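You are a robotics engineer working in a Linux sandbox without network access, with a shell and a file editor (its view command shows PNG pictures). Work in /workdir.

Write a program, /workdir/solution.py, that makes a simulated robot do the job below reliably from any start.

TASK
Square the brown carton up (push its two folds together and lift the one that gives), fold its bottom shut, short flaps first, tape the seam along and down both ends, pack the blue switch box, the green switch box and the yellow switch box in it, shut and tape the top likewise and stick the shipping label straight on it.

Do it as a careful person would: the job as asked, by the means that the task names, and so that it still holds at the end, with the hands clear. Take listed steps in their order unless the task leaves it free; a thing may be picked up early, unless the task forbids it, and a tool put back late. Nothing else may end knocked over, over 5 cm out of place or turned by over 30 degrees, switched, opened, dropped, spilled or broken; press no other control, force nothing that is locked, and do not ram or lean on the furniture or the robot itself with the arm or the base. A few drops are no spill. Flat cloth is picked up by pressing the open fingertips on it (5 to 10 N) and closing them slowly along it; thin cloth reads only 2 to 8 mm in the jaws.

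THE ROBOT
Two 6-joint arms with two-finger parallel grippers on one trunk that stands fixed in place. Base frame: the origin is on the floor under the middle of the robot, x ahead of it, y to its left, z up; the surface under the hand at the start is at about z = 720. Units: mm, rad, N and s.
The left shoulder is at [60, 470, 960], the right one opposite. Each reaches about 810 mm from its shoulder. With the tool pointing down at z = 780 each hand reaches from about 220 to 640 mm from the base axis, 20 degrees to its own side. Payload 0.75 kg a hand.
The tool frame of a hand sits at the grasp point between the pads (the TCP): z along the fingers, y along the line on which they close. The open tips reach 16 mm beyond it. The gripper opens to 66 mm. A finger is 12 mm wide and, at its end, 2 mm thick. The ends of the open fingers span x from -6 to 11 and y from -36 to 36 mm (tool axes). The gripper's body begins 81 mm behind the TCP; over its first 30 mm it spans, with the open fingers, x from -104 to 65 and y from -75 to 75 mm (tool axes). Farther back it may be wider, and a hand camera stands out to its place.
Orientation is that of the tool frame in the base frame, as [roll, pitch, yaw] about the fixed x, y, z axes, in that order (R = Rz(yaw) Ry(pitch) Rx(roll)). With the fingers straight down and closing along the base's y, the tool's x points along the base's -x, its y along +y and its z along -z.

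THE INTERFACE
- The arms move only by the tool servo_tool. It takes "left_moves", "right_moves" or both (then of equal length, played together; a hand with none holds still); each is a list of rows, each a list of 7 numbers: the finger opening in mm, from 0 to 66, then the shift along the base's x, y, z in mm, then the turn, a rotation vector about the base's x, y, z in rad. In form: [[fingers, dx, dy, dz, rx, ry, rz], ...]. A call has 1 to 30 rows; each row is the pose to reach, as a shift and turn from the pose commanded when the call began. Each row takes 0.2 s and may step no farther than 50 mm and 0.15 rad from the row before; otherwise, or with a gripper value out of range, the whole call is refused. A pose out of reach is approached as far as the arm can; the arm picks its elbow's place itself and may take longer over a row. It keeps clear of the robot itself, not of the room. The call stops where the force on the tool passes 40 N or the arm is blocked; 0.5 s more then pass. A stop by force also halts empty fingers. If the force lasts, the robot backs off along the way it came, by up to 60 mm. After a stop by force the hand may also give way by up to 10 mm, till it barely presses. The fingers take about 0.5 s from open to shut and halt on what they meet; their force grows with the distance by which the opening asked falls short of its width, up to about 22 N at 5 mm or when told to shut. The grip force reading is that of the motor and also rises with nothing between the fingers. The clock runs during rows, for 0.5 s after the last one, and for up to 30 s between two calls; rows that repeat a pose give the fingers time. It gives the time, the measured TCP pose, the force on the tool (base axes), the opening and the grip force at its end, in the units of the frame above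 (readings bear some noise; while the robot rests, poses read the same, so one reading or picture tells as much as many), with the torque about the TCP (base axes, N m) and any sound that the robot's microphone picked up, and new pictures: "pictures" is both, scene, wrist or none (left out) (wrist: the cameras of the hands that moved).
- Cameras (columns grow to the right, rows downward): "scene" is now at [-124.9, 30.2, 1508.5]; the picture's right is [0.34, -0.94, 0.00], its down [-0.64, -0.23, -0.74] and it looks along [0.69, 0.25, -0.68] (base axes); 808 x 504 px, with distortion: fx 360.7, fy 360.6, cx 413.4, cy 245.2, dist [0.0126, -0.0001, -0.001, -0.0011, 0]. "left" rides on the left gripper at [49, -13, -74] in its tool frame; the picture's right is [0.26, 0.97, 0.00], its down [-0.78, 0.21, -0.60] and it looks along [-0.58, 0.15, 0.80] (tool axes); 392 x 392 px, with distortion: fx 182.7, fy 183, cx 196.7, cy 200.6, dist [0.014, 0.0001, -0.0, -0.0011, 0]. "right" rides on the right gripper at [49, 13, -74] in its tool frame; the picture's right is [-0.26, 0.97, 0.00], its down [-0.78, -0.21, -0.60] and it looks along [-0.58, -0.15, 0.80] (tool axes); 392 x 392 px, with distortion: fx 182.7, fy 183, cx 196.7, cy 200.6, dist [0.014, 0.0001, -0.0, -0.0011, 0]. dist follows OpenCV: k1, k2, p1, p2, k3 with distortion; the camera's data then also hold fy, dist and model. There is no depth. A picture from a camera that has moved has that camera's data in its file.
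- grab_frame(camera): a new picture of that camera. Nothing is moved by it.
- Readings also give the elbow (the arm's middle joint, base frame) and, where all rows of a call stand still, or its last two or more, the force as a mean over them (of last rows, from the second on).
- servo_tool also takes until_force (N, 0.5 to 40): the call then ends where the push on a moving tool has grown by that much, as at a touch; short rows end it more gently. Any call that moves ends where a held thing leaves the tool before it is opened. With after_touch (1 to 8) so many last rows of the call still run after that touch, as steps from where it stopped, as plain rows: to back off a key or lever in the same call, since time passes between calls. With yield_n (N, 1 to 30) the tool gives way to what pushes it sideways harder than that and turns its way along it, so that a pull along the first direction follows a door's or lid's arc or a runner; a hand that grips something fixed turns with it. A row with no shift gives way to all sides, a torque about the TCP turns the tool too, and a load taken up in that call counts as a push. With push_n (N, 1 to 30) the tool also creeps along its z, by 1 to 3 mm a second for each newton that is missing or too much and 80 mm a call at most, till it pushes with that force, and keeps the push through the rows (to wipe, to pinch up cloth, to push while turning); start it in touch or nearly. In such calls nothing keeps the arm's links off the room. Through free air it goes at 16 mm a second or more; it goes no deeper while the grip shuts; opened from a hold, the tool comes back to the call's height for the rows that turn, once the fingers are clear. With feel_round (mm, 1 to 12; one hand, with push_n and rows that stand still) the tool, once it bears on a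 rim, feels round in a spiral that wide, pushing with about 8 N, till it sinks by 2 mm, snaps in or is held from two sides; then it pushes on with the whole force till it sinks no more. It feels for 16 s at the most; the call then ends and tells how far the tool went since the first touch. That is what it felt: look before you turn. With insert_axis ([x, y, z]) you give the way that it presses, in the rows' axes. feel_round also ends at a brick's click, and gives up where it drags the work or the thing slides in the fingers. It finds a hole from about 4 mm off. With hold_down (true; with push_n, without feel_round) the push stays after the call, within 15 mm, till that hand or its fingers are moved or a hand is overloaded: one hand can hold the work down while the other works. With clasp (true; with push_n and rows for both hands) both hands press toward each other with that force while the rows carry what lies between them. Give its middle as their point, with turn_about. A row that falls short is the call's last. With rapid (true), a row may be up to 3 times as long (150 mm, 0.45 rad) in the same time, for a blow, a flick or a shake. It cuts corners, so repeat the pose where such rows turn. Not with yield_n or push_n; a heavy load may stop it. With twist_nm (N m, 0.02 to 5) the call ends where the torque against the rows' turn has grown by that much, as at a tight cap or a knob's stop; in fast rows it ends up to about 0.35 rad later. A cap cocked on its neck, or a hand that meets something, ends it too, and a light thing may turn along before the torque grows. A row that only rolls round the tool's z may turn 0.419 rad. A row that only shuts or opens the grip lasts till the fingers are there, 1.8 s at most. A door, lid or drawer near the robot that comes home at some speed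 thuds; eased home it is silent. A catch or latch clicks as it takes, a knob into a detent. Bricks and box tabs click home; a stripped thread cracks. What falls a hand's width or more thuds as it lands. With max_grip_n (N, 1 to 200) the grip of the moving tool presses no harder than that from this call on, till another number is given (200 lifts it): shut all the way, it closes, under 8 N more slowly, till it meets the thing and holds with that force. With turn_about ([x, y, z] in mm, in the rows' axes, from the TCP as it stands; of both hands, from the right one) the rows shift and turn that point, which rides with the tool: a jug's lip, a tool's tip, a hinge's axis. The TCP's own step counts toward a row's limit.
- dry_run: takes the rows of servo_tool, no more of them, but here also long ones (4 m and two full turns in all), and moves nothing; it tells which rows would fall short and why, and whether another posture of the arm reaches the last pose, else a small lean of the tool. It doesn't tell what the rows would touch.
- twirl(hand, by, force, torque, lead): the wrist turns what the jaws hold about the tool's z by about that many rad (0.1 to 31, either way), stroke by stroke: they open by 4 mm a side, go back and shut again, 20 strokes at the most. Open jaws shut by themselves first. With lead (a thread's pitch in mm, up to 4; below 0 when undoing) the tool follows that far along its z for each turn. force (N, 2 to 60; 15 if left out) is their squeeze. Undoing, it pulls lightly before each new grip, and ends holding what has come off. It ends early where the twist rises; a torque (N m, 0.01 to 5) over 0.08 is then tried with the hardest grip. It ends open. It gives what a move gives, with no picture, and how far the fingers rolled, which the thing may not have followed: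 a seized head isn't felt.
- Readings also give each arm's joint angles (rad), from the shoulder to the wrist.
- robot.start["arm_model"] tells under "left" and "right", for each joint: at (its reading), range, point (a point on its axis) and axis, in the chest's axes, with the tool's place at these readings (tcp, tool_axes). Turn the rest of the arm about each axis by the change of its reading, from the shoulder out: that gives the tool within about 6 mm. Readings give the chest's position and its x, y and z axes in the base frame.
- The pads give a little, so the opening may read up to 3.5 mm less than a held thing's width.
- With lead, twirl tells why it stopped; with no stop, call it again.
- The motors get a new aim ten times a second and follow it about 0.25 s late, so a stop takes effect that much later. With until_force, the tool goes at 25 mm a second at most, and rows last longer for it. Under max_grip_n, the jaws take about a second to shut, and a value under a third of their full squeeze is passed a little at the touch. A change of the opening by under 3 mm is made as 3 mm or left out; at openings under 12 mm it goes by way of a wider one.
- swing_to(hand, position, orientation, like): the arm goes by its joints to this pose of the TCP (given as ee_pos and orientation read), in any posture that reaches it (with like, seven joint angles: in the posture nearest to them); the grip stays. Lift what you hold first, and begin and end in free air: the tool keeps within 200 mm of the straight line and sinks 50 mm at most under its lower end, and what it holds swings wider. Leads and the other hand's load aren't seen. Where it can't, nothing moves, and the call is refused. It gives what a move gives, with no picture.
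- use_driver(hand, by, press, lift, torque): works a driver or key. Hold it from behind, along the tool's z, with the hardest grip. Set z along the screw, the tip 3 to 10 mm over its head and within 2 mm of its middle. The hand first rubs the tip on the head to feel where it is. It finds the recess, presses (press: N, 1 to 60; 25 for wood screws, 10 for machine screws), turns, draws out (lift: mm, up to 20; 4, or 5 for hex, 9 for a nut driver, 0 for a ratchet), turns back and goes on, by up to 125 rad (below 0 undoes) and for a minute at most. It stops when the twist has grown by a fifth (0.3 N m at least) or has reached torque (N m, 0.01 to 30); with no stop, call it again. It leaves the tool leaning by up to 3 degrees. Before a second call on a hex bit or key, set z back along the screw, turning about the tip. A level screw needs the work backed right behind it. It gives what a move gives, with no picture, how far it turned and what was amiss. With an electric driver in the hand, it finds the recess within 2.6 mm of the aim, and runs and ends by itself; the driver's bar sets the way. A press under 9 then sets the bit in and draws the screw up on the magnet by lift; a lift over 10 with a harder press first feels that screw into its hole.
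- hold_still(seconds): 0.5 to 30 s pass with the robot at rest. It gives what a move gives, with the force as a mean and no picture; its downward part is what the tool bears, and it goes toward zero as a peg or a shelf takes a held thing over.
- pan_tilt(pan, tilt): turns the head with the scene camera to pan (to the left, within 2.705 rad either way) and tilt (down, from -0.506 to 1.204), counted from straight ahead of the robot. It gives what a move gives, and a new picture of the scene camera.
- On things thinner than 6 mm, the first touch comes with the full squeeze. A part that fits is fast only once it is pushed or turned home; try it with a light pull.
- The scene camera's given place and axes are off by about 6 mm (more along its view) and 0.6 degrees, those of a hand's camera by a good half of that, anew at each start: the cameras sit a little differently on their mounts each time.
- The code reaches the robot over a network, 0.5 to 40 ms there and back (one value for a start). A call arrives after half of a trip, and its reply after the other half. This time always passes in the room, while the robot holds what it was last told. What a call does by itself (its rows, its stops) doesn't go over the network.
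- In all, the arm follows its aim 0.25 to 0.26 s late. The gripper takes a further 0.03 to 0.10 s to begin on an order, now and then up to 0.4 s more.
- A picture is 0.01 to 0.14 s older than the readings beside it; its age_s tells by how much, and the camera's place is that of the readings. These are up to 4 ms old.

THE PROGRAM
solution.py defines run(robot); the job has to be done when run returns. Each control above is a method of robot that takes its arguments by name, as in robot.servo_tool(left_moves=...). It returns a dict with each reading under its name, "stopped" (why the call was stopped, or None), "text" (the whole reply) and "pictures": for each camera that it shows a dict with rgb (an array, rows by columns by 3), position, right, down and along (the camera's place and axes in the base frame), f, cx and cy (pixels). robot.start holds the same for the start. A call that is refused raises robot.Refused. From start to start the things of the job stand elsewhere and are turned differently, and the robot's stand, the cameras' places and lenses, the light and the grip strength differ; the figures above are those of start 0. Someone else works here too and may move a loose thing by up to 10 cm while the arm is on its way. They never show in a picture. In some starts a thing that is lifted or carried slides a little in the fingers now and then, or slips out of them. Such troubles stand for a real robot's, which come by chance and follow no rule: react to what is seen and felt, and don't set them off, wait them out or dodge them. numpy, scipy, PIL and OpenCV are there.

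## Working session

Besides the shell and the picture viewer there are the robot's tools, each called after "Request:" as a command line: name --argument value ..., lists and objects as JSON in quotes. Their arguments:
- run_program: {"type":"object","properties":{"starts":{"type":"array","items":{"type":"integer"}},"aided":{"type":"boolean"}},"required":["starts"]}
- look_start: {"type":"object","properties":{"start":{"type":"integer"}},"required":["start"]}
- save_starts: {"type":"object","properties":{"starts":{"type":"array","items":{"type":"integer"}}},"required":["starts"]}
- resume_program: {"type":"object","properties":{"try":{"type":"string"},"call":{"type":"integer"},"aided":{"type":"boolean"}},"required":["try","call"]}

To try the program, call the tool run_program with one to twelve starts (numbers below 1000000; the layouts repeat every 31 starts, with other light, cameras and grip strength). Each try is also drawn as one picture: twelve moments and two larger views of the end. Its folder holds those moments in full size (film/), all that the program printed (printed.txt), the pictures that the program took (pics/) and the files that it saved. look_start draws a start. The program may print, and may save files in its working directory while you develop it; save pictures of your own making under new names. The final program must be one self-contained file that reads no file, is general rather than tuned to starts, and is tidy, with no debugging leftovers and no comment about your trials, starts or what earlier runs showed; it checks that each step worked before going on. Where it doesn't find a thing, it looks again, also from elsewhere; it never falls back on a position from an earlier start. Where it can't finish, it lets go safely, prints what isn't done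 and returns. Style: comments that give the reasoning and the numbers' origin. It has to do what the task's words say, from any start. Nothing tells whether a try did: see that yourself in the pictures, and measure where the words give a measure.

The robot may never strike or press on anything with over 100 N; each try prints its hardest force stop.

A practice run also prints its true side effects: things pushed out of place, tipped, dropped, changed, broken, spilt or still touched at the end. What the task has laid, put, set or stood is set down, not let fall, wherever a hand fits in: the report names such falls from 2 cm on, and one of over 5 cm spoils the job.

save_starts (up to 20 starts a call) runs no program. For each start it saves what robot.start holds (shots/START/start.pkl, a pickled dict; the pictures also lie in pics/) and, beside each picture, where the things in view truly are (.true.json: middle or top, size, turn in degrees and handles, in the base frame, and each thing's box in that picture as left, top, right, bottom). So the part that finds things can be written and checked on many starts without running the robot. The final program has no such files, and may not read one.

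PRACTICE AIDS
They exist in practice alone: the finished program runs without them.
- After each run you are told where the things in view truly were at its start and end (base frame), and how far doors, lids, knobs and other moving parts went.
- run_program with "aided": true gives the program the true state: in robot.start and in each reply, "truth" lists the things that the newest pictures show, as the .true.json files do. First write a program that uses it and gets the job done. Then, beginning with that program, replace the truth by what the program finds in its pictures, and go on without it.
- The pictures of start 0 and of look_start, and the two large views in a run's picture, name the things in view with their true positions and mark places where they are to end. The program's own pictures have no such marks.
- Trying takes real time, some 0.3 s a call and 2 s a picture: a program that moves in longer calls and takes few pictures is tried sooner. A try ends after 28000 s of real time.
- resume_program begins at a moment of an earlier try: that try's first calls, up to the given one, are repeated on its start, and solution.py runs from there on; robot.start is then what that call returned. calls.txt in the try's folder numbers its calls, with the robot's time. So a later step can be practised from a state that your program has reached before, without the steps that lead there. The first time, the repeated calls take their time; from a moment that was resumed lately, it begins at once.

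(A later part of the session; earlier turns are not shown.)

```bash
cd /workdir; cat src/k_tape.py
```

```text
# ----------------------------------------------------------------------------------------------
# Taping.  The tape sticks where the roller presses on the seam, and parts when the gun is drawn off.
# ----------------------------------------------------------------------------------------------
# The hand in the gun's frame: the pads flat on the handle, near the roll so that the weight turns it least.
GUN_GRIP = (vec(-75, -26.3, 32), aim(0, 90, 180))
GUN_MASS, GUN_CENTRE = 0.42, vec(-31, -17, 28)     # from the motors' torques with the gun in hand
GUN_BALLS = np.array([(-168, -27, 27, 24), (-125, -27, 27, 24), (68, -45, 28, 40), (100, -55, 28, 33),
                      *[(*(28 * level(k * np.pi / 3) + 28 * Z), 37) for k in range(6)]], float)
# What the hand's camera goes by: the core and the handle's ends; its middle is mirrored in the fingers.
GUN_MARKS = (GUN[1], block("pink", (20, 19, 26), (-177, -26.3, 30)), block("red", (16, 19, 26), (-69, -26.3, 30)))
# Lifted flat in a weak grip, the gun droops by up to 55 degrees, so its nose needs this lift to clear the bench.
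NOSE, STEEP, CLEAR = vec(110, -60, 0), 55 * DEG, 200.0
# The roller's way: place along the carton, height over the creases, the gun's lean, and newtons
# toward the left and downward.  Tape sticks from 3 N on.  The lean follows the pressing, since a
# twist of 0.8 N m pries a weak grip open.  The soft arm would hang on a corner, so the roller goes
# right past each one before it presses the next face.
END, TOP, TAIL, PRESS = LENGTH / 2 + CARD + ROLLER_RADIUS, CARD / 2 + ROLLER_RADIUS, 42.0, 5.5
COMING = ((END + 45, -10, 54), (END + 35, -TAIL, 72), (END + 8, -TAIL, 72))
UP_THE_END = ((END, -TAIL, 72, 3, 0), (END, -TAIL, 72, PRESS, 0), (END, -25, 72, PRESS, -1), (END, -2, 72, PRESS, -1),
              (END, TOP + 2, 45, 1.5, 0), (END - 22, TOP + 3, 8, 0, 0), (END - 27, TOP, -5, 1, 6), (0, TOP, -9, 1.5, 6))
DOWN_THE_END = ((-70, TOP, -12, 1.5, 6), (18 - END, TOP, -22, 1.5, 6), (-END - 4, 9, -50, 0, 0), (-END - 4, -5, -74, 0, 0),
                (-END, -7, -74, -3, 0), (-END, -7, -74, -PRESS, 0), (-END, -22, -76, -PRESS, 1), (-END, -TAIL - 4, -76, -PRESS, 1))
LEAVING = ((-END - 25, -TAIL, -76), (-END - 50, 80, -50))
LOWEST_GRIP = 900.0                # the hand hangs 60 mm below this, over the robot's own table


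def held_gun(slide=0.0, sink=0.0, droop=0.0, twist=0.0):
    """The gun's pose in the tool's frame.  It can slide between the pads and droop about their
    lower end, and the fingers give to a twist."""
    R = rot_y(-droop) @ rot_z(twist)
    return compose((vec(slide, 0, sink) + 10 * (Z - R @ Z), R), invert(GUN_GRIP))


def hold_gun(arm, *moves):
    p, R = held_gun(*moves)
    arm.point, arm.load = p + R @ ROLLER, (GUN_MASS, p + R @ GUN_CENTRE)
    arm.held = np.vstack([moved(GUN_BALLS, held_gun(droop=droop)) for droop in (0, STEEP / 2, STEEP)])


def gun_in_hand(job, guesses=((0, 0), (0, 0.3), (0, 0.6), (0, 0.9), (18, 0), (36, 0))):
    """How the gun has moved in the right hand, as that hand's camera sees it: held_gun's
    arguments.  The guesses are of its slide and droop."""
    arm, camera = job.right, job.rig.look("right")

    def scene(x):
        return [(camera, part.posed(compose(arm.pose, held_gun(*x)))) for part in GUN_MARKS]

    fits = [Fit(scene, (slide, 0, droop, 0), (8, 4, 0.15, 0.07), (40, 28, 20, 15, 15), spacing=3) for slide, droop in guesses]
    moves = max(fits, key=lambda fit: (np.abs(fit.misses) < 2.5).sum()).x
    say('      gun',moves/(1,1,DEG,DEG),max(int((np.abs(f.misses) < 2.5).sum()) for f in fits))
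    hold_gun(arm, *moves)
    return moves


def gun_grasp(arm, place, grip):
    """The hand's pose on a gun that lies there, turned a little if the wrist would be at its end."""
    grasp = compose(on_bench(place), grip)
    for turn in (0, 3, -3, 6, -6, 9, -9):
        pose = (grasp[0], rot_z(turn * DEG) @ grasp[1])
        if arm.plan([raised(pose, CLEAR), pose])[1] > 0.03:
            return pose
    raise Failed("the tape gun's place is out of reach")


def gun_room(job, place):
    """The room that the hand has in taking a gun from there."""
    with contextlib.suppress(Failed):
        return job.merit(job.right, [(*gun_grasp(job.right, place, GUN_GRIP), 50.0)], job.things("gun", "bench"))
    return -np.inf


def slide_gun(job, place):
    """A gun that has fallen too far off, or too close to something, is drawn away by the top of its roll."""
    arm, obstacles = job.right, job.things("gun", "bench")
    inward, at_start = heading(shoulder("right") - place), clearance(placed(GUN_BALLS, place), obstacles)
    for far, turn, dip in itertools.product((45, 90, 135), (0, 40, -40, 80, -80, 125, -125, 180), (80, 70, 60, 50)):
        way = level(inward + turn * DEG)
        goal = place + far * way
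        path = [hand_at(vec(*spot[:2], BENCH + GUN_HEIGHT + height), aim(inward / DEG + 180, dip), 0.0, TIP_LOWEST)
                for spot, height in ((place, 70), (place, 8), (place, 0), (goal, 0), (goal, 70))]
        if min(gun_room(job, goal - 20 * way), job.merit(arm, path, obstacles)) > 3 and goal[0] > 330 \
                and clearance(placed(GUN_BALLS, *between(place, goal)), obstacles) > min(at_start, 0) - 3:
            break
    else:
        raise Failed("the tape gun lies out of reach")
    say('   slide gun',place/(1,1,DEG),far,turn,dip)
    job.begin({arm: path})
    job.move({arm: path[1:2]}, 100)
    job.move({arm: path[2:3]}, 30, push={arm: -10 * Z}, rest=1)
    job.move({arm: path[3:4]}, 50, push={arm: 6 * way - 10 * Z})
    job.move({arm: [arm.target]}, push={arm: -5 * Z})
    job.move({arm: path[4:]}, 80)
    job.places["gun"] = goal
    job.places["gun"] = job.search("gun", arm)


def take_gun(job):
    """Lift the tape gun; False if it has gone, or had to be moved first."""
    arm = job.right
    place = job.places["gun"] = job.places["gun"] if "gun" in job.places else job.search("gun", arm)
    if gun_room(job, place) < -10:
        slide_gun(job, place)
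        return False
    grasp = gun_grasp(arm, place, GUN_GRIP)
    job.begin({arm: [(*raised(grasp, 120), 50.0), grasp]})
    for height, speed, doubt in ((50, 150, 6), (0, 60, 2)):
        cameras = [job.rig.look(name) for name in ("right", "scene")[:1 + bool(height)]]
        place = Fit(lambda x: [(camera, part.posed(on_bench(x))) for camera in cameras for part in GUN],
                    place, (doubt, doubt, doubt / 80), (16, 10, 6, 4, 3), spacing=5).x
        say('   gun place',place/(1,1,DEG),[round(filled(cameras[0], part.posed(on_bench(place))),2) for part in GUN[:2]])
        if min(filled(cameras[0], part.posed(on_bench(place))) for part in GUN[:2]) < 0.6:
            break
        grasp = gun_grasp(arm, place, GUN_GRIP)
        job.move({arm: [raised(grasp, height)]}, speed)
    else:
        if arm.pose[0][2] < arm.target[0][2] + 7:      # else a finger stands on something
            job.rig.grip(arm, 0, rest=2)
    if not 15 < arm.width < 27:
        job.let_go(arm, 50.0)
        job.move({arm: [raised(grasp, 120)]})
        job.note("gun", find_gun(job.rig.look("right")))
        return False
    if job.gun_home is None:
        job.gun_home = place
    del job.places["gun"]
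    hold_gun(arm)
    job.back_off(arm, CLEAR, 80)
    return True


def straighten_gun(job):
    """Undo a droop: with the gun's nose on the bench the hand tips over till it is square to the gun
    again.  So steep, the weight has too little lever to turn it, and it is kept so from then on."""
    arm, paths = job.right, []
    for x, y in ((490, -540), (490, -620), (540, -520), (450, -580)):
        R = rot_z(heading(shoulder("right") - vec(x, y, 0)))
        spot = vec(x, y, BENCH + (rot_y(STEEP) @ (GUN_GRIP[0] - NOSE))[2])
        paths.append([(spot + up * Z, R @ rot_y(tip) @ GUN_GRIP[1])
                      for up, tip in ((35, 0), (0, 0), (0, STEEP), (20, STEEP + 0.17), (80, STEEP + 0.3))])
    path = job.best(arm, paths, "bench")
    job.begin({arm: path})
    job.move({arm: path[1:]}, 110)


def put_gun_back(job):
    """Over its place, the gun is laid down about its nose, however far it droops."""
    arm = job.right
    slide, sink, droop, twist = gun_in_hand(job)
    down = gun_grasp(arm, job.gun_home, invert(held_gun(slide, sink, 0, twist) if droop < 0.3 else held_gun()))
    job.begin({arm: [raised(down, CLEAR + max(slide, 0)), down]})
    nose, droop = compose(on_bench(job.gun_home), (NOSE, np.eye(3)))[0], gun_in_hand(job)[2] + slide / 100
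    axis = level(job.gun_home[2] + SQUARE)
    arc = [(nose + from_rotvec(axis * angle) @ (down[0] - nose), down[1]) for angle in np.linspace(np.clip(droop, 0.1, 1.2), 0.08, 5)]
    # Far off, the hand cannot get over the nose; it then lays the gun down nearer, and slides it home.
    arcs = [[raised(pose, near * unit(shoulder("right") - down[0]) * (1, 1, 0)) for pose in [raised(arc[0], 12)] + arc] for near in (0, 25, 50, 75, 100)]
    job.move({arm: next((arc for arc in arcs if arm.plan(arc)[1] > 0.03), arcs[-1])}, 90)
    job.move({arm: [down]}, 30, rest=1)
    job.let_go(arm, 50.0)
    job.places["gun"] = job.gun_home
    job.back_off(arm, -100 * arm.target[1][:, 2])
    job.note("gun", find_gun(job.rig.look("right")))


def gun_returned(job):
    """One step toward having the gun where it was found; True once it is seen there."""
    job.park(job.left)
    if job.right.load or ("gun" not in job.places or not gun_at_home(job)) and take_gun(job):
        put_gun_back(job)
    return "gun" in job.places and gun_at_home(job)


def gun_at_home(job):
    off = job.places["gun"] - job.gun_home
    say('   gun home',off[:2],wrap(off[2])/DEG)
    return norm(off[:2]) < 25 and abs(wrap(off[2])) < 15 * DEG


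def rolling(carton, held, x, height, lean, *_):
    """The hand whose gun has its roller there."""
    roller, reach = carton.at(x, 0, height)[2], (ROLLER - GUN_GRIP[0])[:2]
    least = heading(reach) - np.arccos(np.clip((LOWEST_GRIP - roller) / norm(reach), -1, 1))
    most = heading(ROLLER) + np.arccos(np.clip((BENCH + 60 - roller) / norm(ROLLER[:2]), -1, 1))     # the roll over the bench
    lean = np.clip(lean * DEG, least, most)
    front = -Z * np.cos(lean) - X * np.sin(lean)
    R = np.column_stack([front, np.cross(-Y, front), -Y])
    return compose(compose(carton.pose, (vec(x, 0, LONG_CREASE + height) - R @ ROLLER, R)), invert(held))


def steadying(carton, skew, height=0.0):
    """The left hand, shut, on the back flap beside the tape's way; skewed out of the gun's way."""
    return hand_at(carton.at(-88, 60, CARD / 2 + height), aim(carton.place[2] / DEG - skew, 25), 0.0, TIP_LOWEST)


def ready_gun(job):
    """Bring the gun before the carton; how it sits in the fingers, or None if it had to be laid down."""
    for attempt in range(4):
        moves = slide, _, droop, _ = gun_in_hand(job)
        if abs(droop) > 9 * DEG:
            straighten_gun(job)
        elif abs(slide) > 12:
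            break
        elif attempt:
            return moves
        job.begin({job.right: [rolling(job.carton, held_gun(), *stage) for stage in COMING + UP_THE_END + DOWN_THE_END + LEAVING]})
    put_gun_back(job)


def run_tape(job, harder):
    """One pass of the gun, with the left hand holding the flaps before and after.  The tape is
    heard to rip off its roll every 20 or 40 mm and to snap where the roller loses the carton, so
    this tells whether it went on in one piece."""
    left, right, sounds = job.left, job.right, job.rig.sounds
    moves = ready_gun(job)
    if moves is None:
        return False
    carton, fit = refit([job.rig.look()], job.carton)
    say('   refit',carton.place/(1,1,DEG),fit.share)
    if fit.share < 0.3:                    # it has been pushed away, or its flaps have come up
        put_gun_back(job)
        job.withdraw(left)
        shut_flaps(job)
        return False
    job.carton = carton
    held, (middle, R) = held_gun(*moves), carton.pose
    job.move({right: [rolling(carton, held, *stage) for stage in COMING]}, 80)

    def roll(stages):
        nonlocal held
        heard, off = len(sounds), 0.0
        for x, height, lean, leftward, downward in stages:
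            push = R @ vec(-leftward, 0, -downward) * harder     # the left hand pushes back, or the light carton would slide
            job.move({right: [rolling(carton, held, x + off, height, lean)], left: [left.target]}, 50,
                     push={right: push, left: -0.6 * push * (1, 1, 0) - HOLD * Z})
            if abs(leftward) > 2:      # the fingers give, and the wall is where the roller meets it
                held = held_gun(*gun_in_hand(job, [moves[::2]]))
                off = np.clip((compose(right.pose, (right.point, np.eye(3)))[0] - middle) @ R[:, 0] - x, -12, 12)
            p,Q=right.pose; say('      ',(x,height,lean),(p+Q@right.point-carton.at(0,0,0))@R,right.force@R,sounds[heard:])
        return sounds[heard:].count("rip") >= 4 and "snap" not in sounds[heard:]

    if not roll(UP_THE_END):
        job.move({right: [raised(right.target, 110)], left: [left.target]}, 100, push={left: -HOLD * Z})
        return False
    held = held_gun(*gun_in_hand(job, [moves[::2]]))
    skew = next((skew for skew in (36, 33, 30, 27) if left.plan([left.target, steadying(carton, skew)])[1] > 0.02), 24)
    job.move({left: [holding(carton, -68, 0, 15), steadying(carton, skew, 25), steadying(carton, skew, 6)]}, 100)
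    job.move({left: [steadying(carton, skew)]}, 30, push={left: -HOLD * Z}, rest=1)
    whole = roll(DOWN_THE_END)
    job.move({right: [rolling(carton, held, *stage) for stage in LEAVING], left: [left.target] * 2}, 100, push={left: -HOLD * Z})
    job.back_off(left, 40)
    return whole


def tape_contrast(camera, carton, line):
    """By how much, at the least, the seam's line is more orange or, with its gloss, whiter and brighter
    than the card beside it at these places and heights.  Tape makes that 0.25 or more, bare card under 0.08."""
    points = np.array([[carton.at(x, y, height) for y in (-12, -7, 7, 12, -50, -42, 42, 50)] for x, height in line])
    orange, bright = (np.median(v[:, :4], 1) - np.median(v[:, 4:], 1)
                      for v in (camera.at("hue", points).sum(-1), np.log(camera.at("light", points) + 8)))
    contrast = np.abs(orange) + 2 * np.maximum(bright, 0)
    say('   tape',camera.name,np.round(100*contrast).astype(int))
    return contrast.min()


def taped(job):
    """Does the head see tape all along the seam, and each hand down its end of the carton?"""
    job.park()
    carton = job.find_carton()
    contrasts = [tape_contrast(job.rig.look(), carton, [(x, CARD / 2) for x in range(-100, 101, 20)])]
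    for arm in job.rig.arms:
        s = -SIDE[arm.side]
        job.begin({arm: job.best(arm, [
            [hand_at(carton.at(s * (LENGTH / 2 + out), -4 * s * skew, 130), aim(carton.place[2] / DEG + 90 + 90 * s - skew, dip), OPEN, CAMERA_AT)]
            for out, dip in ((160, 60), (120, 70)) for skew in (0, 12, -12, 25, -25)])})
        contrasts.append(tape_contrast(job.rig.look(arm.side), carton, [(s * (LENGTH / 2 + CARD), -down) for down in (8, 16, 24, 32)]))
        job.park(arm)
    return min(contrasts) > 0.14
```

```bash
cd /workdir; cat src/b_arm.py src/h_job.py
```

```text
# The joints are springs with dry friction.  Both were measured from commanded against read
# angles in free air; the link masses (kg) are those that explain the sag.
GIVE = vec(11.5, 5.0, 4.2, 11.0, 6.0, 85.0) * 1e-3     # rad for each N m
STICK = vec(1.5, 3.5, 7.0, 3.5, 3.5, 3.0) * 1e-3       # rad by which a moving joint trails
STICK_PER_NM = vec(0, 2.9, 0, 0, 0, 0) * 1e-3
OPEN = 66.0


class Failed(Exception):
    """A step did not work and cannot be put right."""


class Jammed(Failed):
    """A hand met something that it should not have, or lost what it held."""


class Arm:
    """One arm, in true coordinates: the readings' errors are constant joint offsets, which the
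    survey finds, and sag and friction are added to each command beforehand."""

    def __init__(self, rig, side):
        self.rig, self.side = rig, side
        self.offset = np.zeros(6)          # true joint angles less those read
        self.mount = np.zeros(6)           # true camera place less the given one, tool frame
        self.goal = self.read()            # true joint angles last aimed at
        self.sent = forward(side, self.goal)   # the pose that the controller holds
        self.sense = np.zeros(6)           # which way each joint last moved, -1 to 1
        self.opening = OPEN
        self.unload()

    def unload(self):
        self.point = TIP                   # where the tool pushes, tool frame
        self.load = None                   # (kg, centre in the tool frame) of a held thing
        self.held = ()                     # balls round that thing, tool frame

    def read(self):
        return np.delete(np.array(self.rig.reading[self.side + "_joint angles"], float), 2)

    @property
    def pose(self):
        return forward(self.side, self.read() + self.offset)

    @property
    def target(self):
        return forward(self.side, self.goal)

    @property
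    def tip(self):
        p, R = self.pose
        return p + R @ TIP

    @property
    def force(self):
        return np.array(self.rig.reading[self.side + "_ft_force"], float)

    @property
    def width(self):
        return float(self.rig.reading[self.side + "_grip_width"])

    def command(self, q, sense, push):
        """The pose to ask for so that the joints come to q and the tool pushes with `push`."""
        p, R, points, axes = chain(self.side, q)
        weights = [(0.25, 0.3 * points[1] + 0.7 * points[2], 2), (0.33, 0.4 * points[2] + 0.6 * points[3], 3),
                   (0.48, points[3] + R @ vec(-10, 0, 90), 6)]
        if self.load:
            weights.append((self.load[0], p + R @ self.load[1], 6))
        torque = np.zeros(6)
        for kg, centre, joints in weights:
            torque[:joints] += (np.cross(centre - points, -9.81 * kg * Z) * axes).sum(1)[:joints] / 1000
        pushing = (np.cross(p + R @ self.point - points, push) * axes).sum(1) / 1000
        lead = (STICK + STICK_PER_NM * np.abs(torque)) * sense + GIVE * (pushing - torque)
        return forward(self.side, np.clip(q - self.offset + lead, JOINT_LOW + 0.003, JOINT_HIGH - 0.003))

    def solve(self, p, R, near=None):
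        q = inverse(self.side, np.asarray(p, float), R, self.goal if near is None else near)
        if q is None or joint_room(q - self.offset) < 0:
            raise Failed(f"the {self.side} hand cannot reach {np.round(p)}")
        return q

    def plan(self, poses):
        """Joint angles for the first pose, in the wrist posture from which all of them can be
        followed with the most room to spare, and that room."""
        first = inverse(self.side, *poses[0][:2])
        if first is None:
            return None, -1.0
        options = []
        for start in (first, flipped(first)):
            q, room = start, joint_room(start - self.offset)
            for (p, R, *_), (p2, R2, *_) in zip(poses, poses[1:]):
                turn = to_rotvec(R2 @ R.T)
                count = 1 + int(max(norm(p2 - p) / 15, norm(turn) / 0.06))
                for k in np.arange(1, count + 1) / count:
                    q, before = inverse(self.side, p + (p2 - p) * k, from_rotvec(turn * k) @ R, q), q
                    if q is None:
                        return None, -1.0
                    room = min(room, joint_room(q - self.offset), 0.9 - np.abs(q - before).max())
            options.append((min(room, 0.25) - 0.002 * np.abs(start - self.goal).sum(), start, room))
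        return max(options, key=lambda option: option[0])[1:]


class Rig:
    """The robot: both arms, played together, and the cameras."""

    def __init__(self, robot):
        self.robot, self.reading = robot, robot.start
        self.left, self.right = Arm(self, "left"), Arm(self, "right")
        self.arms = (self.left, self.right)
        self.head = np.zeros(6)            # true place of the scene camera less the given one
        self.sounds = []                   # all that the microphone has picked up

    def call(self, name, **arguments):
        reply = getattr(self.robot, name)(**arguments)
        if "left_joint angles" in reply:
            self.reading = reply
        self.sounds += (reply.get("heard") or "").replace(",", " ").split()
        return reply

    def play(self, rows, push=None, rest=0, **options):
        """Play rows of (joint angles, opening), as many for each arm.  False if the robot stopped."""
        plans = {}
        for arm, steps in rows.items():
            force = np.zeros(3) if push is None else np.asarray(push.get(arm, np.zeros(3)), float)
            q_before, sense, plans[arm] = arm.goal, arm.sense, []
            for q, opening in list(steps) + [steps[-1]] * rest:
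                sense = np.clip(sense + (q - q_before) / 0.002, -1, 1)
                plans[arm].append((q, opening, sense, arm.command(q, sense, force)))
                q_before = q
        plans = self._within_step_limits(plans)
        count = len(next(iter(plans.values())))
        for first in range(0, count, 30):
            moves = {arm.side + "_moves": [
                [float(opening), *map(float, p - arm.sent[0]), *map(float, to_rotvec(R @ arm.sent[1].T))]
                for _, opening, _, (p, R) in plan[first:first + 30]] for arm, plan in plans.items()}
            reply = self.call("servo_tool", **moves, **options)
            stopped = bool(reply["stopped"])
            for arm, plan in plans.items():
                arm.goal, arm.opening, arm.sense, arm.sent = plan[first:first + 30][-1]
                if "out of reach" in reply["text"]:        # the rows have ended at the one that fell short
                    arm.sent = arm.command(arm.read() + arm.offset, arm.sense, np.zeros(3))
                    stopped |= norm(arm.pose[0] - arm.target[0]) > 12
            for arm in self.arms:
                if stopped and arm in plans:
                    arm.goal = arm.read() + arm.offset
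                if reply["stopped"]:                       # a stop leaves both arms where they are
                    arm.sent, arm.sense = forward(arm.side, arm.read()), np.zeros(6)
            for arm in self.arms:
                if arm.load and arm.width < 8:
                    arm.unload()
                    raise Jammed(f"the {arm.side} hand has lost what it held")
            if stopped:
                return False
        return True

    @staticmethod
    def _within_step_limits(plans):
        """Split any row that the added corrections made longer than servo_tool allows."""
        result = {arm: [] for arm in plans}
        before = {arm: arm.sent for arm in plans}
        for row in zip(*plans.values()):
            steps = {arm: (entry[3][0] - before[arm][0], to_rotvec(entry[3][1] @ before[arm][1].T))
                     for arm, entry in zip(plans, row)}
            parts = 1 + int(max(max(norm(d) / 48, norm(v) / 0.14) for d, v in steps.values()))
            for arm, entry in zip(plans, row):
                (p, R), (d, v) = before[arm], steps[arm]
                result[arm] += [(*entry[:3], (p + d * k / parts, from_rotvec(v * k / parts) @ R))
                                for k in range(1, parts + 1)]
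                before[arm] = entry[3]
        return result

    def move(self, paths, speed=150.0, **options):
        """Straight lines through poses, or (point, rotation, opening), as many for each arm."""
        rows = {arm: [] for arm in paths}
        now = {arm: (*arm.target, arm.opening, arm.goal) for arm in paths}
        for stage in zip(*paths.values()):
            legs = {arm: (np.asarray(to[0], float) - now[arm][0], to_rotvec(to[1] @ now[arm][1].T))
                    for arm, to in zip(paths, stage)}
            # A row lasts 0.2 s; a turn counts as the way of a point 250 mm from its axis.
            count = max(1, *(int(np.ceil(max(norm(d), 250 * norm(v)) / (0.2 * speed) - 0.01))
                             for d, v in legs.values()))
            for count in count * np.array([1, 2, 3, 5]):       # a nearly straight wrist whirls, and needs more rows
                postures = {arm: [now[arm][3]] for arm in paths}
                for (arm, (d, v)), k in itertools.product(legs.items(), np.arange(1, count + 1) / count):
                    postures[arm].append(arm.solve(now[arm][0] + d * k, from_rotvec(v * k) @ now[arm][1], postures[arm][-1]))
                if max(np.abs(np.diff(steps, axis=0)).max() for steps in postures.values()) < 0.25:
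                    break
            for arm, to in zip(paths, stage):
                opening = to[2] if len(to) > 2 else now[arm][2]
                rows[arm] += [(q, opening) for q in postures[arm][1:]]
                now[arm] = (now[arm][0] + legs[arm][0], to[1], opening, postures[arm][-1])
        return self.play(rows, **options)

    def swing(self, goals, **options):
        """Go by the joints to these angles: the way for large changes of posture."""
        count = 1
        for arm, q in goals.items():
            way = [forward(arm.side, arm.goal + (q - arm.goal) * k / 8) for k in range(9)]
            count = max(count, *(int(np.ceil(8 * max(norm(b[0] - a[0]) / 42, norm(to_rotvec(b[1] @ a[1].T)) / 0.13)))
                                 for a, b in zip(way, way[1:])), int(np.abs(q - arm.goal).max() / 0.15))
        return self.play({arm: [(arm.goal + (q - arm.goal) * k / count, arm.opening) for k in range(1, count + 1)]
                          for arm, q in goals.items()}, **options)

    def grip(self, arm, opening, **options):
        return self.play({arm: [(arm.goal, opening)]}, **options)

    def resync(self, arm):
        """servo_tool's rows count from a pose that it does not tell; swing_to sets that pose."""
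        p, R = arm.command(arm.goal, arm.sense, np.zeros(3))
        self.call("swing_to", hand=arm.side, position=[float(v) for v in p],
                  orientation=[float(v) for v in Rotation.from_matrix(R).as_euler("xyz")],
                  like=[float(v) for v in np.insert(arm.goal - arm.offset, 2, 0)])
        arm.sent = (p, R)

    def look(self, name="scene"):
        """A new picture, with its camera where it truly is."""
        picture = self.call("grab_frame", camera=name)["pictures"][name]
        return Camera(picture, self, name)
# ----------------------------------------------------------------------------------------------
# The state of the job, and what all its steps need.
# ----------------------------------------------------------------------------------------------
# Where the carton stands to be shut and taped: both hands reach all of it, each from its own end.
WORK = vec(420, -200, -70 * DEG)
AMPLE = 10.0       # mm of room that count as enough on a straight move


class Job:
    def __init__(self, rig):
        self.rig, self.left, self.right = rig, rig.left, rig.right
        self.carton = None
        self.places = {}                   # of the boxes, the "gun" and the "label", while on the bench
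        self.gun_home = None
        self.carried = None                # (arm, colour, where it stood, grip) of the last box taken

    def shapes(self, *left_out):
        """The loose things."""
        shapes = [bulk_of(name, place) for name, place in self.places.items() if name not in left_out]
        return shapes + ([] if "carton" in left_out else [self.carton.shape()])

    def things(self, *left_out):
        """All that an arm has to keep clear of."""
        return joined(FURNITURE, *self.shapes(*left_out), *([] if "bench" in left_out else [BENCH_TOP]))

    def park(self, *arms):
        for arm in arms or (self.right, self.left):
            travel(arm, PARKED, self.things())

    def merit(self, arm, path, obstacles, first=0):
        """The room round the arm on this path, in mm, or that left in the joints if it is scarcer."""
        joints = arm.plan(path)[1]
        if joints <= 0:
            return -np.inf
        postures = [inverse(arm.side, *pose[:2]) for pose in path]
        balls = np.vstack([arm_balls(arm, q, *pose[2:]) for q, pose in zip(postures[first:], path[first:])])
        bend = min(q[4] for q in postures)                 # a straight wrist may flip over
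        return min(80 * joints, 50 * bend, clearance(balls, obstacles))

    def best(self, arm, paths, *left_out):
        """The first of these paths that has ample room, or else the roomiest."""
        obstacles, merits = self.things(*left_out), []
        for path in paths:
            merits.append(self.merit(arm, path, obstacles))
            if merits[-1] > AMPLE:
                break
        return paths[int(np.argmax(merits))]

    def begin(self, paths):
        """Bring each hand to the first pose of its path, in a posture that suits all of it."""
        postures = {arm: arm.plan(path) for arm, path in paths.items()}
        for arm, (q, room) in postures.items():
            if room < 0:
                raise Failed(f"the {arm.side} hand cannot reach its work")
        for arm, (q, _) in postures.items():
            travel(arm, q, self.things())
            if len(paths[arm][0]) > 2 and paths[arm][0][2] != arm.opening and not arm.load:
                self.rig.grip(arm, paths[arm][0][2])

    def move(self, paths, speed=150.0, **options):
        """A move in which nothing should stop the hands."""
        if not self.rig.move(paths, speed, **options):
            raise Jammed(f"a hand was stopped ({self.rig.reading['stopped'] or 'out of reach'})")

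    def back_off(self, arm, by, speed=120.0):
        self.move({arm: [raised(arm.target, by)]}, speed)

    def let_go(self, arm, opening=OPEN):
        arm.unload()
        self.rig.grip(arm, opening, rest=1)

    def withdraw(self, *arms):
        """After a mishap: get each hand away from what it is at, upward or backward as there is room."""
        obstacles = self.things()
        for arm in arms or (self.right, self.left):
            if np.abs(arm.goal - PARKED).max() < 0.01:
                continue
            if not arm.load:
                self.let_go(arm, max(arm.opening, min(arm.width + 14, OPEN)))
            back = -arm.target[1][:, 2]
            paths = [[arm.target] + [raised(arm.target, k * way) for k in (0.3, 0.6, 1)]
                     for way in (150 * Z, 90 * back + 40 * Z, 70 * Z, 50 * back)]
            path = max(paths, key=lambda p: sum(self.merit(arm, [p[0], pose], obstacles, 1) for pose in p[1:]))
            with contextlib.suppress(Failed):      # as far as it reaches
                for pose in path[1:]:
                    self.rig.move({arm: [pose]}, 80)
            self.rig.resync(arm)

    def note(self, name, place):
        """A thing was not where it was thought to be, but here; None if that is not known."""
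        self.places.pop(name, None)
        if place is not None:
            self.places[name] = place

    def look_round(self, *arms):
        """With the arms out of the way, bring the places of the loose things up to date."""
        self.park(*arms)
        camera, carton = self.rig.look(), self.carton.shape()

        def hidden(name, place):           # partly behind the carton, a thing seems to lie elsewhere
            shape = bulk_of(name, place)
            return (carton.depth(camera.p, shape.points(*shape.outline(camera, 25)[:2]) - camera.p) < 1).mean() > 0.15

        for name, known in self.places.items():
            place = find_thing(camera, name)
            if place is not None and not (hidden(name, known) and hidden(name, place)):
                self.places[name] = place
        return camera

    def search(self, name, *arms):
        """The place of a loose thing: as the head sees it, or else one of these hands from over the bench."""
        self.park(*arms)
        place = find_thing(self.rig.look(), name)
        for arm, spot in ((self.right, (450, -480)), (self.left, (450, 170)), (self.right, (620, -280)), (self.left, (580, 0))):
            if place is None and arm in (arms or self.rig.arms):
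                spot = vec(*spot, BENCH)
                self.begin({arm: [viewing(spot, aim(heading(spot - shoulder(arm.side)) / DEG, 105), 400)]})
                place = find_thing(self.rig.look(arm.side), name)
                self.park(arm)
        if place is None:
            raise Failed(f"the {name} is not to be found")
        return place

    def find_carton(self, *others, **unknown):
        """Look for the carton as it should now be, or as it may also be; first with the arms where they are."""
        for attempt in range(3):
            if attempt:
                self.park()
            if attempt == 2:
                unknown.update(within=220.0, turn=88)
            camera = self.rig.look()
            found = list(filter(None, (find_carton(camera, guess, **unknown) for guess in (self.carton, *others))))
            if found:
                self.carton = max(found, key=lambda carton: carton.share)
                return self.carton
        raise Failed("the carton is not to be seen as it should be")

    def carton_stayed(self):
        """With the hands about to touch it: is the carton still where it was seen?"""
        found, fit = refit([self.rig.look()], self.carton)
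        return fit.share > 0.25 and norm((found.place - self.carton.place) * (1, 1, 130)) < 6


def together(*stages):
    """Paths for both hands from stages that each give a pose for both."""
    return {arm: [stage[arm] for stage in stages] for arm in stages[0]}
```

```bash
cd /workdir; cat src/p_run.py src/n_label.py; cat dev/drop.py; grep -n "def find_gun" -A32 src/e_find.py
```

```text
# ----------------------------------------------------------------------------------------------
# The job.  Each step begins with a look at how things stand, so it can be repeated till it is done.
# ----------------------------------------------------------------------------------------------
def repeat(job, step, tries, *arms):
    """Call the step till it tells that it is done.  After a mishap these arms, or both, withdraw."""
    trouble = "it did not work"
    for attempt in range(tries):
        try:
            if step(attempt):
                return
        except Failed as error:
            trouble = error
            say('   TROUBLE',error)
            job.withdraw(*arms)
    raise Failed(trouble)


def get_bearings(job):
    job.places = survey(job.rig)
    job.carton = Carton("lying", job.places.pop("carton"), FOLDED)
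    for name in (*BOXES, "gun", "label"):
        if name not in job.places:
            job.places[name] = job.search(name)


def open_carton(job):
    bites = itertools.cycle(BITES)

    def step(_):
        empty_hands(job)
        camera = job.look_round()
        if job.carton.corner < 8 * DEG:
            place = find_flat_carton(camera)
            if place is None:
                raise Failed("the flat carton is not to be seen")
            job.carton = Carton("lying", place, FOLDED)
            if not room_made(job):
                return False
        else:
            job.find_carton(corners=CORNERS, within=80.0, turn=16)
        return square_up(job, next(bites))

    repeat(job, step, 30)


def see_stance(job, *stances):
    """Look which of these stances the carton has; the one that it should have is tried first."""
    camera = job.look_round()
    for within, turn in ((60.0, 16), (220.0, 88)):
        for stance in sorted(stances, key=lambda s: s != job.carton.stance):
            guess = job.carton.changed(stance=stance)
            shut = max(guess.flaps) > SQUARE / 2           # taped flaps keep it square
            found = find_carton(camera, guess, None if shut else CORNERS[-3:], within, turn)
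            if found:
                job.carton = found
                return stance
    raise Failed("the carton is not to be seen as it should be")


def set_up(job, stance):
    """Stand the lying carton up where it is to be worked on."""
    def step(_):
        if see_stance(job, "lying", stance) == stance:
            return True
        stand_up(job, stance)

    repeat(job, step, 5)


def turn_over(job):
    def step(_):
        job.look_round()
        if job.find_carton(LAID_DOWN, Carton("inverted", WORK, upper=[SQUARE] * 4)).stance == "lying":
            return True
        move_carton(job, LAID_DOWN)

    repeat(job, step, 4)
    set_up(job, "upright")


def shut_flaps(job):
    def step(_):
        if not carton_at_work(job):
            return False
        if job.carton.flaps[BACK] > 30 * DEG:          # all four have been folded
            hold_down(job)
        elif job.carton.flaps[FRONT] > 20 * DEG or fold_short_flaps(job):
            fold_long_flaps(job)
            job.park(job.right)
        else:
            return False
        if not flaps_are_shut(job):
            raise Jammed("the flaps are not shut")
        return True

    repeat(job, step, 6)


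def tape_seam(job):
    def one_pass(attempt):
        if not job.right.load:
            repeat(job, lambda _: take_gun(job), 4, job.right)
        hold_down(job)
        return run_tape(job, 1 + 0.1 * attempt)

    for _ in range(2):
        job.gun_home = None
        repeat(job, one_pass, 5, job.right)
        repeat(job, lambda _: gun_returned(job), 6)
        if taped(job):
            return
    print("The tape was heard to go on, but is not seen all along the seam.")


STEPS = (("finding the things", get_bearings),
         ("squaring the carton up", open_carton),
         ("standing it bottom up", lambda job: set_up(job, "inverted")),
         ("folding the bottom shut", shut_flaps),
         ("taping the bottom", tape_seam),
         ("turning the carton over", turn_over),
         ("packing the boxes", lambda job: repeat(job, lambda _: pack_next(job), 24)),
         ("folding the top shut", shut_flaps),
         ("taping the top", tape_seam),
         ("sticking the label on", lambda job: repeat(job, lambda _: stick_label(job), 3)))


def leave_off(job):
    """Put down what is held and get the hands clear, as far as that can be done."""
    for action in (job.withdraw, lambda: empty_hands(job), job.park):
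        try:
            action()
        except (Failed, job.rig.robot.Refused) as error:
            print(f"While clearing away: {error}.")


def work(job, first=0):
    for number, (name, step) in list(enumerate(STEPS))[first:]:
        say('== STEP',number,name,'call',job.rig.n)
        try:
            step(job)
        except (Failed, job.rig.robot.Refused) as error:
            say('GAVE UP',error)
            print(f"Stopped, because {error}.  Not done: {', '.join(name for name, _ in STEPS[number:])}.")
            if job.carton:
                leave_off(job)
            return
    job.park()


def run(robot):
    work(Job(Rig(robot)))
# ----------------------------------------------------------------------------------------------
# The label.  Its near end sticks out of the feeder by 20 mm, where the left hand pinches it.
# ----------------------------------------------------------------------------------------------
BITE = 11.0
LABEL_OFF_SEAM = 35.0              # it then lies on one flap, along the seam, 10 mm from the edge


def on_label(place, height, skew, roll, opening, back=0.0):
    """The left hand at the near end of a label.  It dips by the slant of its fingers' backs."""
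    point = vec(*place[:2], height) + (BITE - LABEL[0] / 2) * level(place[2]) - back * level(place[2] + skew * DEG)
    return hand_at(point, aim(place[2] / DEG + skew, 26, roll), opening)


def peeling(place, *grip):
    return [on_label(place, FEEDER_TOP + height, *grip, opening, back) for height, opening, back in
            ((80, 24, 45), (3, 24, 35), (0, 24, 0), (15, 0, 0), (40, 0, 10), (150, 0, 35))]


def laying(place, top, *grip):
    """The label droops, so its far end touches first, and sticks; the hand then sinks round that end."""
    return [on_label(place, top + height, *grip, opening, back) for height, opening, back in
            ((120, 0, -4), (75, 0, -4), (48, 0, -4), (10, 0, 3), (12, 14, 3), (13, 14, 40), (70, 14, 80))]


def pressing(place, top, x, height=0.0):
    """The right hand's fingertips across the label."""
    return hand_at(vec(*place[:2], top + height) + x * level(place[2]), aim(place[2] / DEG, 90), 50.0)


def label_place(carton, side):
    return vec(*carton.at(0, side * LABEL_OFF_SEAM, 0)[:2], carton.place[2])


def label_seen(job, place, height, skew=0.0, droop=0.0):
    """The place of the label as the right hand's camera sees it from above, or None.  Its near end is
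    so high, and it droops along the fingers; what counts is its far edge, which sticks first."""
    spot = vec(*place[:2], height + 175) + 25 * level(place[2])
    job.begin({job.right: [hand_at(spot, aim(place[2] / DEG, 103), OPEN, CAMERA_AT)]})
    camera, hinge = job.rig.look("right"), vec(BITE - LABEL[0] / 2, 0, 0)

    def shape(x):
        return block("white", LABEL, -hinge).posed(
            compose(on_bench(x, height - BENCH), (hinge, from_rotvec(x[3] * level(skew * DEG + SQUARE)))))

    fit = Fit(lambda x: [(camera, shape(x))], (*place, droop), (8, 8, 0.15, 0.01 + droop / 5), (30, 20, 12, 8, 5), spacing=4)
    label = shape(fit.x)
    angle = heading(label.axes[0][:, 1]) - SQUARE
    seen = vec(*(label.centres[0] + label.axes[0][:, 0] - (LABEL[0] / 2 - 20 * droop) * level(angle))[:2], place[2] + wrap(angle - place[2]))
    say('   label',place/(1,1,DEG),fit.x/(1,1,DEG,DEG),seen/(1,1,DEG),round(fit.share,2),round(filled(camera,label),2))
    return seen if fit.share > 0.4 and filled(camera, label) > 0.8 else None


def stick_label(job):
    job.look_round()
    left, right, carton = job.left, job.right, job.find_carton()
    source, top = job.places["label"], carton.at(0, 0, CARD / 2)[2]
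    options = []
    for skew in (0, 15, -15, 30, -30):
        for roll in (90, -90):
            peel = job.merit(left, peeling(source, skew, roll), job.things("label"))
            for side in (1, -1):
                lay = job.merit(left, laying(label_place(carton, side), top, skew, roll), job.things("carton"))
                options.append((min(peel, lay, AMPLE) - 0.01 * abs(skew), side, (skew, roll)))
    _, side, grip = max(options, key=lambda option: option[0])
    say('   plan',_,side,grip)
    job.begin({left: peeling(source, *grip)})
    camera = job.rig.look("left")
    source = Fit(lambda x: [(camera, LABEL_SHAPE.posed(on_bench(x)))], source, (4, 4, 0.04), (12, 8, 5, 3), spacing=4).x
    say('   source',job.places['label']/(1,1,DEG),source/(1,1,DEG),filled(camera, LABEL_SHAPE.posed(on_bench(source))))
    if filled(camera, LABEL_SHAPE.posed(on_bench(source))) < 0.7:
        return False
    path = peeling(source, *grip)
    job.move({left: path[1:2]}, 100)
    job.move({left: path[2:3]}, 40)
    job.rig.grip(left, 0, rest=2)
    job.move({left: path[3:5]}, 30)
    job.move({left: path[5:]}, 80)
    p, R = compose(invert(path[2][:2]), on_bench(source, FEEDER_TOP - BENCH - 15))
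    left.held = [(*(p + R @ vec(x, 0, 0)), 40) for x in (-10, 30)]

    goal = label_place(carton, side)
    job.begin({left: laying(goal, top, *grip)})
    job.move({left: laying(goal, top, *grip)[1:2]}, 80)
    left.held = ()
    seen = label_seen(job, goal, top + 75, grip[0], 0.55)
    if seen is None:
        raise Jammed("the label is not in the hand")
    aimed = 2 * goal - seen
    path = laying(aimed, top, *grip)
    job.move({left: path[1:2]}, 40)
    job.move({left: path[2:4]}, 25)
    job.move({right: [pressing(goal, top, 25, 70), pressing(goal, top, 25, 8)]}, 100)
    job.move({right: [pressing(goal, top, 25)]}, 30, push={right: -10 * Z}, rest=1)
    job.move({left: path[4:5]}, 30, rest=1)
    job.move({left: path[5:6]}, 30)
    job.move({left: path[6:]}, 100)
    for x in (48, 0, -25, -48):
        job.move({right: [raised(right.target, 10), pressing(goal, top, x, 10)]}, 80)
        job.move({right: [pressing(goal, top, x)]}, 30, push={right: -10 * Z}, rest=1)
    job.back_off(right, 70)
    seen = label_seen(job, goal, top)
    if seen is None or abs(wrap(seen[2] - goal[2])) > 10 * DEG:
        print("The label does not seem to lie straight on the carton.")
    return True
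SEED=0
N=8
def main(rig,job):
    rng=np.random.default_rng(SEED); arm=job.right
    for k in range(N):
        if not arm.load: repeat(job, lambda _: take_gun(job), 6, arm)
        hold_down(job)
        at=int(rng.integers(2,36)); play=DevRig.play; left=[at]
        def dropping(s,rows,*a,**kw):
            if arm in rows and arm.load:
                rows[arm]=[(q,o if i<left[0] else 30.0) for i,(q,o) in enumerate(rows[arm])]
                if left[0]<len(rows[arm]):
                    rows={b:r[:left[0]+2] for b,r in rows.items()}; play(s,rows,*a,**kw); arm.unload(); raise Jammed('drop')
                left[0]-=len(rows[arm])
            return play(s,rows,*a,**kw)
        DevRig.play=dropping
        try:
            ready_gun(job); left[0]=0; job.back_off(arm,30,20)
        except Failed as e: say('DROP',k,at,e,arm.pose[0],arm.pose[1][:,2])
        DevRig.play=play
        job.withdraw(arm); job.park(arm); rig.look(); rig.T('tape gun')
        try: repeat(job, lambda _: gun_returned(job), 8)
        except Failed as e: say('GAVE UP',e); return
        rig.T('tape gun')
85:def find_gun(camera):
86-    """The place of the tape gun on the bench, or None: a red core, and a red handle lower down.
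87-    One that has fallen may show no core, and is then found roughly by its orange roll."""
88-    cell = 4.0
89-
90-    def template(u, v):
91-        radius, handle = np.hypot(u, v), rectangle(u + 125, v + 27, 110, 20)
92-        return [0.5 * mean_of(radius < 34) - 0.3 * mean_of((radius > 44) & (radius < 60)),
93-                0.5 * mean_of(handle) - 0.3 * mean_of(rectangle(u + 125, v + 27, 110, 70) - handle)]
94-
95-    def coreless(u, v):
96-        handle = rectangle(u + 130, v - 12, 90, 20)
97-        return [0.5 * mean_of(np.hypot(u, v) < 45), 0.5 * mean_of(handle) - 0.3 * mean_of(rectangle(u + 130, v - 12, 90, 70) - handle)]
98-
99-    core, handle = (from_above(camera, "red", BENCH + height, cell) for height in (53, 34))
100-    place, score = search([core, handle], template, 200, cell, np.arange(0, 360, 6) * DEG)
101-    say('   gun?',place/(1,1,DEG),round(score,2))
102-    if score < 0.45:
103-        place, score = search([from_above(camera, "roll", BENCH + 55, cell), handle], coreless, 200, cell, np.arange(0, 360, 6) * DEG)
104-        say('   gun??',place/(1,1,DEG),round(score,2))
105-        return place if score > 0.45 else None
106-    return Fit(lambda x: [(camera, part.posed(on_bench(x))) for part in GUN], place, (6, 6, 0.06), (5, 4, 3), spacing=5).x
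107-
108-
109-def find_label(camera):
110-    """The place of the label on its black feeder, or None.  The feeder hands it toward the robot."""
111-    cell = 3.0
112-    light, white = (from_above(camera, name, FEEDER_TOP, cell) for name in ("light", "white"))
113-    black = np.clip(3 - 4.5 * light / np.median(light), 0, 1)
114-
115-    def template(u, v):
116-        label = rectangle(u, v, *LABEL[:2])
117-        feeder = rectangle(u - 15, v, 140, 114) * (1 - rectangle(u, v, *LABEL[:2] + 8))
```

```bash
cd /workdir; cat src/d_things.py; cat build.py; cat dev/full.py; ls dev
```

```text
# ----------------------------------------------------------------------------------------------
# The things of the job, with the sizes measured on them.  A place is (x, y, heading).
# ----------------------------------------------------------------------------------------------
LENGTH, WIDTH, FLAP, CARD = 220.0, 160.0, 80.0, 3.5    # the carton's inside, its flaps, its card
LONG_CREASE, SHORT_CREASE = 51.0, 47.0     # from half height; the long flaps close over the short
FOLDED, SQUARE = 2 * DEG, 90 * DEG         # the angle at a fold; a shut flap has turned by SQUARE too
FRONT, LEFT, BACK, RIGHT = range(4)
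BOX = vec(115, 52, 46)
BOXES = ("blue", "green", "yellow")        # in the task's order
LABEL, FEEDER_TOP = vec(114, 76, 0.3), BENCH + 75


def on_bench(place, height=0.0):
    """The pose of a place at this height over the bench."""
    return vec(place[0], place[1], BENCH + height), rot_z(place[2])


class Carton:
    """The carton as last seen.  Its frame lies in its middle: x toward the right (short) wall, y
    toward the back (long) wall, z toward the flaps to be shut next.  It is "lying" on its front
    wall, "inverted" on its open top flaps, or "upright" on its shut bottom.  Flap angles count
    inward from in line with the wall: the upper four, then the lower four."""

    def __init__(self, stance, place, corner=SQUARE, upper=(0, 0, 0, 0)):
        self.stance, self.place, self.corner = stance, np.array(place, float), corner
        self.flaps = np.r_[upper, [SQUARE * (stance == "upright")] * 4].astype(float)

    def changed(self, **values):
        other = Carton(self.stance, self.place)
        other.__dict__.update(self.__dict__, **values)
        return other

    def with_upper(self, *angles):
        return self.changed(flaps=np.r_[angles, self.flaps[4:]])

    def sprung(self):
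        """Let go, folded flaps spring back by about half, unless a long one keeps the short ones down."""
        front, left, back, right = self.flaps[:4]
        front, short = (30 * DEG if 55 * DEG < front < 80 * DEG else front), (SQUARE if front > 20 * DEG else 62 * DEG)
        return self.with_upper(*np.minimum((front, left, back, right), (51 * DEG, short) * 2))

    def shut(self):
        return self.with_upper(*[SQUARE] * 4)

    @property
    def foot(self):
        """From its middle down to what it stands on, or will stand on."""
        return LONG_CREASE + (CARD / 2 if self.flaps[4] > SQUARE / 2 else FLAP)

    @property
    def pose(self):
        if self.stance == "lying":
            p, R = on_bench(self.place, CARD + WIDTH / 2 * np.sin(self.corner))
            return p, R @ rot_x(SQUARE)
        return on_bench(self.place, self.foot)

    def walls(self):
        """For each wall: its middle, direction, inward normal, half length and crease height."""
        slant, normal = level(self.corner), level(self.corner - SQUARE)
        return [(middle - inward * CARD / 2, along, inward, half, crease) for middle, along, inward, half, crease in (
            (-WIDTH / 2 * slant, X, Y, LENGTH / 2, LONG_CREASE), (-LENGTH / 2 * X, slant, normal, WIDTH / 2, SHORT_CREASE),
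            (WIDTH / 2 * slant, X, -Y, LENGTH / 2, LONG_CREASE), (LENGTH / 2 * X, slant, -normal, WIDTH / 2, SHORT_CREASE))]

    def shape(self, pose=None):
        """The four walls, then the eight flaps, which 6 mm slots keep apart."""
        walls = self.walls()
        centres = [middle for middle, *_ in walls]
        axes = [np.column_stack([along * half, Z * crease, inward * CARD / 2]) for _, along, inward, half, crease in walls]
        for n, angle in enumerate(self.flaps):
            (middle, along, inward, half, crease), end = walls[n % 4], Z * (1 if n < 4 else -1)
            out, face = end * np.cos(angle) + inward * np.sin(angle), inward * np.cos(angle) - end * np.sin(angle)
            centres.append(middle + end * crease + out * FLAP / 2)
            axes.append(np.column_stack([along * (half - 3), out * FLAP / 2, face * CARD / 2]))
        return Shape("carton", centres, axes).posed(pose or self.pose)

    def at(self, x, y, height):
        """A point of the standing carton; the height counts from the upper long creases."""
        p, R = self.pose
        return p + R @ vec(x, y, LONG_CREASE + height)

    def on_flap(self, wall, degrees, radius, along=0.0, off=0.0):
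        """A point so far off the outer face of an upper flap at this angle, and that face's normal."""
        (p, R), (middle, direction, inward, _, crease) = self.pose, self.walls()[wall]
        out = Z * np.cos(degrees * DEG) + inward * np.sin(degrees * DEG)
        face = Z * np.sin(degrees * DEG) - inward * np.cos(degrees * DEG)
        return p + R @ (middle + direction * along + Z * crease + out * radius + face * (CARD / 2 + off)), R @ face


def box_shape(colour, place, lift=0.0):
    """A box as far as its colour reaches in the pictures."""
    return block(colour, BOX - (3, 1.4, 0.3)).posed(on_bench(place, BOX[2] / 2 + lift))


def drum(colour, radius, height, centre, sides=16):
    """An upright cylinder, as blocks that make up a polygon."""
    half = np.diag([radius * 0.99, radius * np.tan(np.pi / sides), height / 2])
    return Shape(colour, [centre] * (sides // 2), [rot_z(2 * np.pi * k / sides) @ half for k in range(sides // 2)])


# Tape gun frame: origin on the roll's axis, in the plane of the side that it lies on; x from the
# handle toward the roller, z along the roll's axis.
GUN = (block("red", (126, 19, 26), (-124, -26.3, 30)), drum("red", 36.2, 0.5, (0, 0, 55)), drum("roll", 53, 49, (0, 0, 28.5)))
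GUN_BULK = joined(block("gun", (130, 24, 44), (-122, -27, 24)), drum("gun", 53, 58, (0, 0, 29), 8), block("gun", (90, 52, 58), (75, -48, 29)))
ROLLER, ROLLER_RADIUS, GUN_HEIGHT = vec(106, -59, 28), 12.0, 58.0

# The label's frame: its middle, x toward the feeder's back.  The feeder stands 26 mm behind it.
LABEL_SHAPE = block("white", LABEL, (0, 0, FEEDER_TOP - BENCH))
FEEDER_BULK = block("feeder", (122, 122, 75), (26, 0, 37.5))

# The robot's own table, and the nearest that the wall and the backward-leaning instruction board stand.
FURNITURE = joined(block("room", (800, 1600, 400), (-195, 0, 635)), block("room", (200, 3000, 1200), (1000, 0, 1000)),
                   block("room", (100, 760, 340), (50, 0, 170)).posed((vec(660, -170, BENCH), rot_y(30 * DEG))))
BENCH_TOP = block("room", (1800, 3000, 200), (500, 0, BENCH - 100))
#!/usr/bin/env python3
"""build.py [script.py [NAME=VALUE ...]] : library + dev harness + script -> solution.py ; 'final' -> library only, without say()"""
import sys,glob,re
lib='\n\n'.join(open(f).read().rstrip('\n')+'\n' for f in sorted(glob.glob('/workdir/src/*.py')))
open('/workdir/dev/lib.py','w').write(lib)
if len(sys.argv)>1:
    if sys.argv[1]=='final':
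        out=''.join(l for l in lib.splitlines(True) if not re.match(r'\s*(.*; )?say\(',l))
    else:
        out=lib+'\n\n'+open('/workdir/dev/harness.py').read()+'\n\n'+open(sys.argv[1]).read()+'\n'.join(sys.argv[2:])+'\n'
    compile(out,'solution.py','exec'); open('/workdir/solution.py','w').write(out)
SPY=()
LAST=99
def main(rig,job):
    global STEPS
    STEPS=STEPS[:LAST+1]
    work(job,rig.first); rig.look(); rig.T('label','blue','green','yellow','gun')
__pycache__
a.py
b.py
bot.py
cam.py
drop.py
dry.py
drypatch.py
fit.py
full.py
g2.py
g3.py
g4.py
g5.py
gun.py
guns.pkl
gunset.pkl
guntest.py
harness.py
kin.py
lat.py
lay.py
lib.py
load.py
off.py
plot.py
q1.py
s1.py
s10.py
s11.py
s12.py
s13.py
s14.py
s15.py
s16.py
s17.py
s18.py
s19.py
s2.py
s20.py
s21.py
s22.py
s3.py
s4.py
s5.py
s6.py
s7.py
s8.py
s9.py
sim.py
study.pkl
study.py
study2.py
study3.py
study4.py
study5.py
t1.py
t10.py
t11.py
t12.py
t2.py
t3.py
t4.py
t5.py
t6.py
t7.py
t8.py
t9.py
t_cal.py
t_cal2.py
t_cal3.py
t_cal4.py
t_cal5.py
t_cal6.py
t_find.py
t_give.py
t_give2.py
t_tips.py
t_views.py
tapetest.py
truth0.py
```

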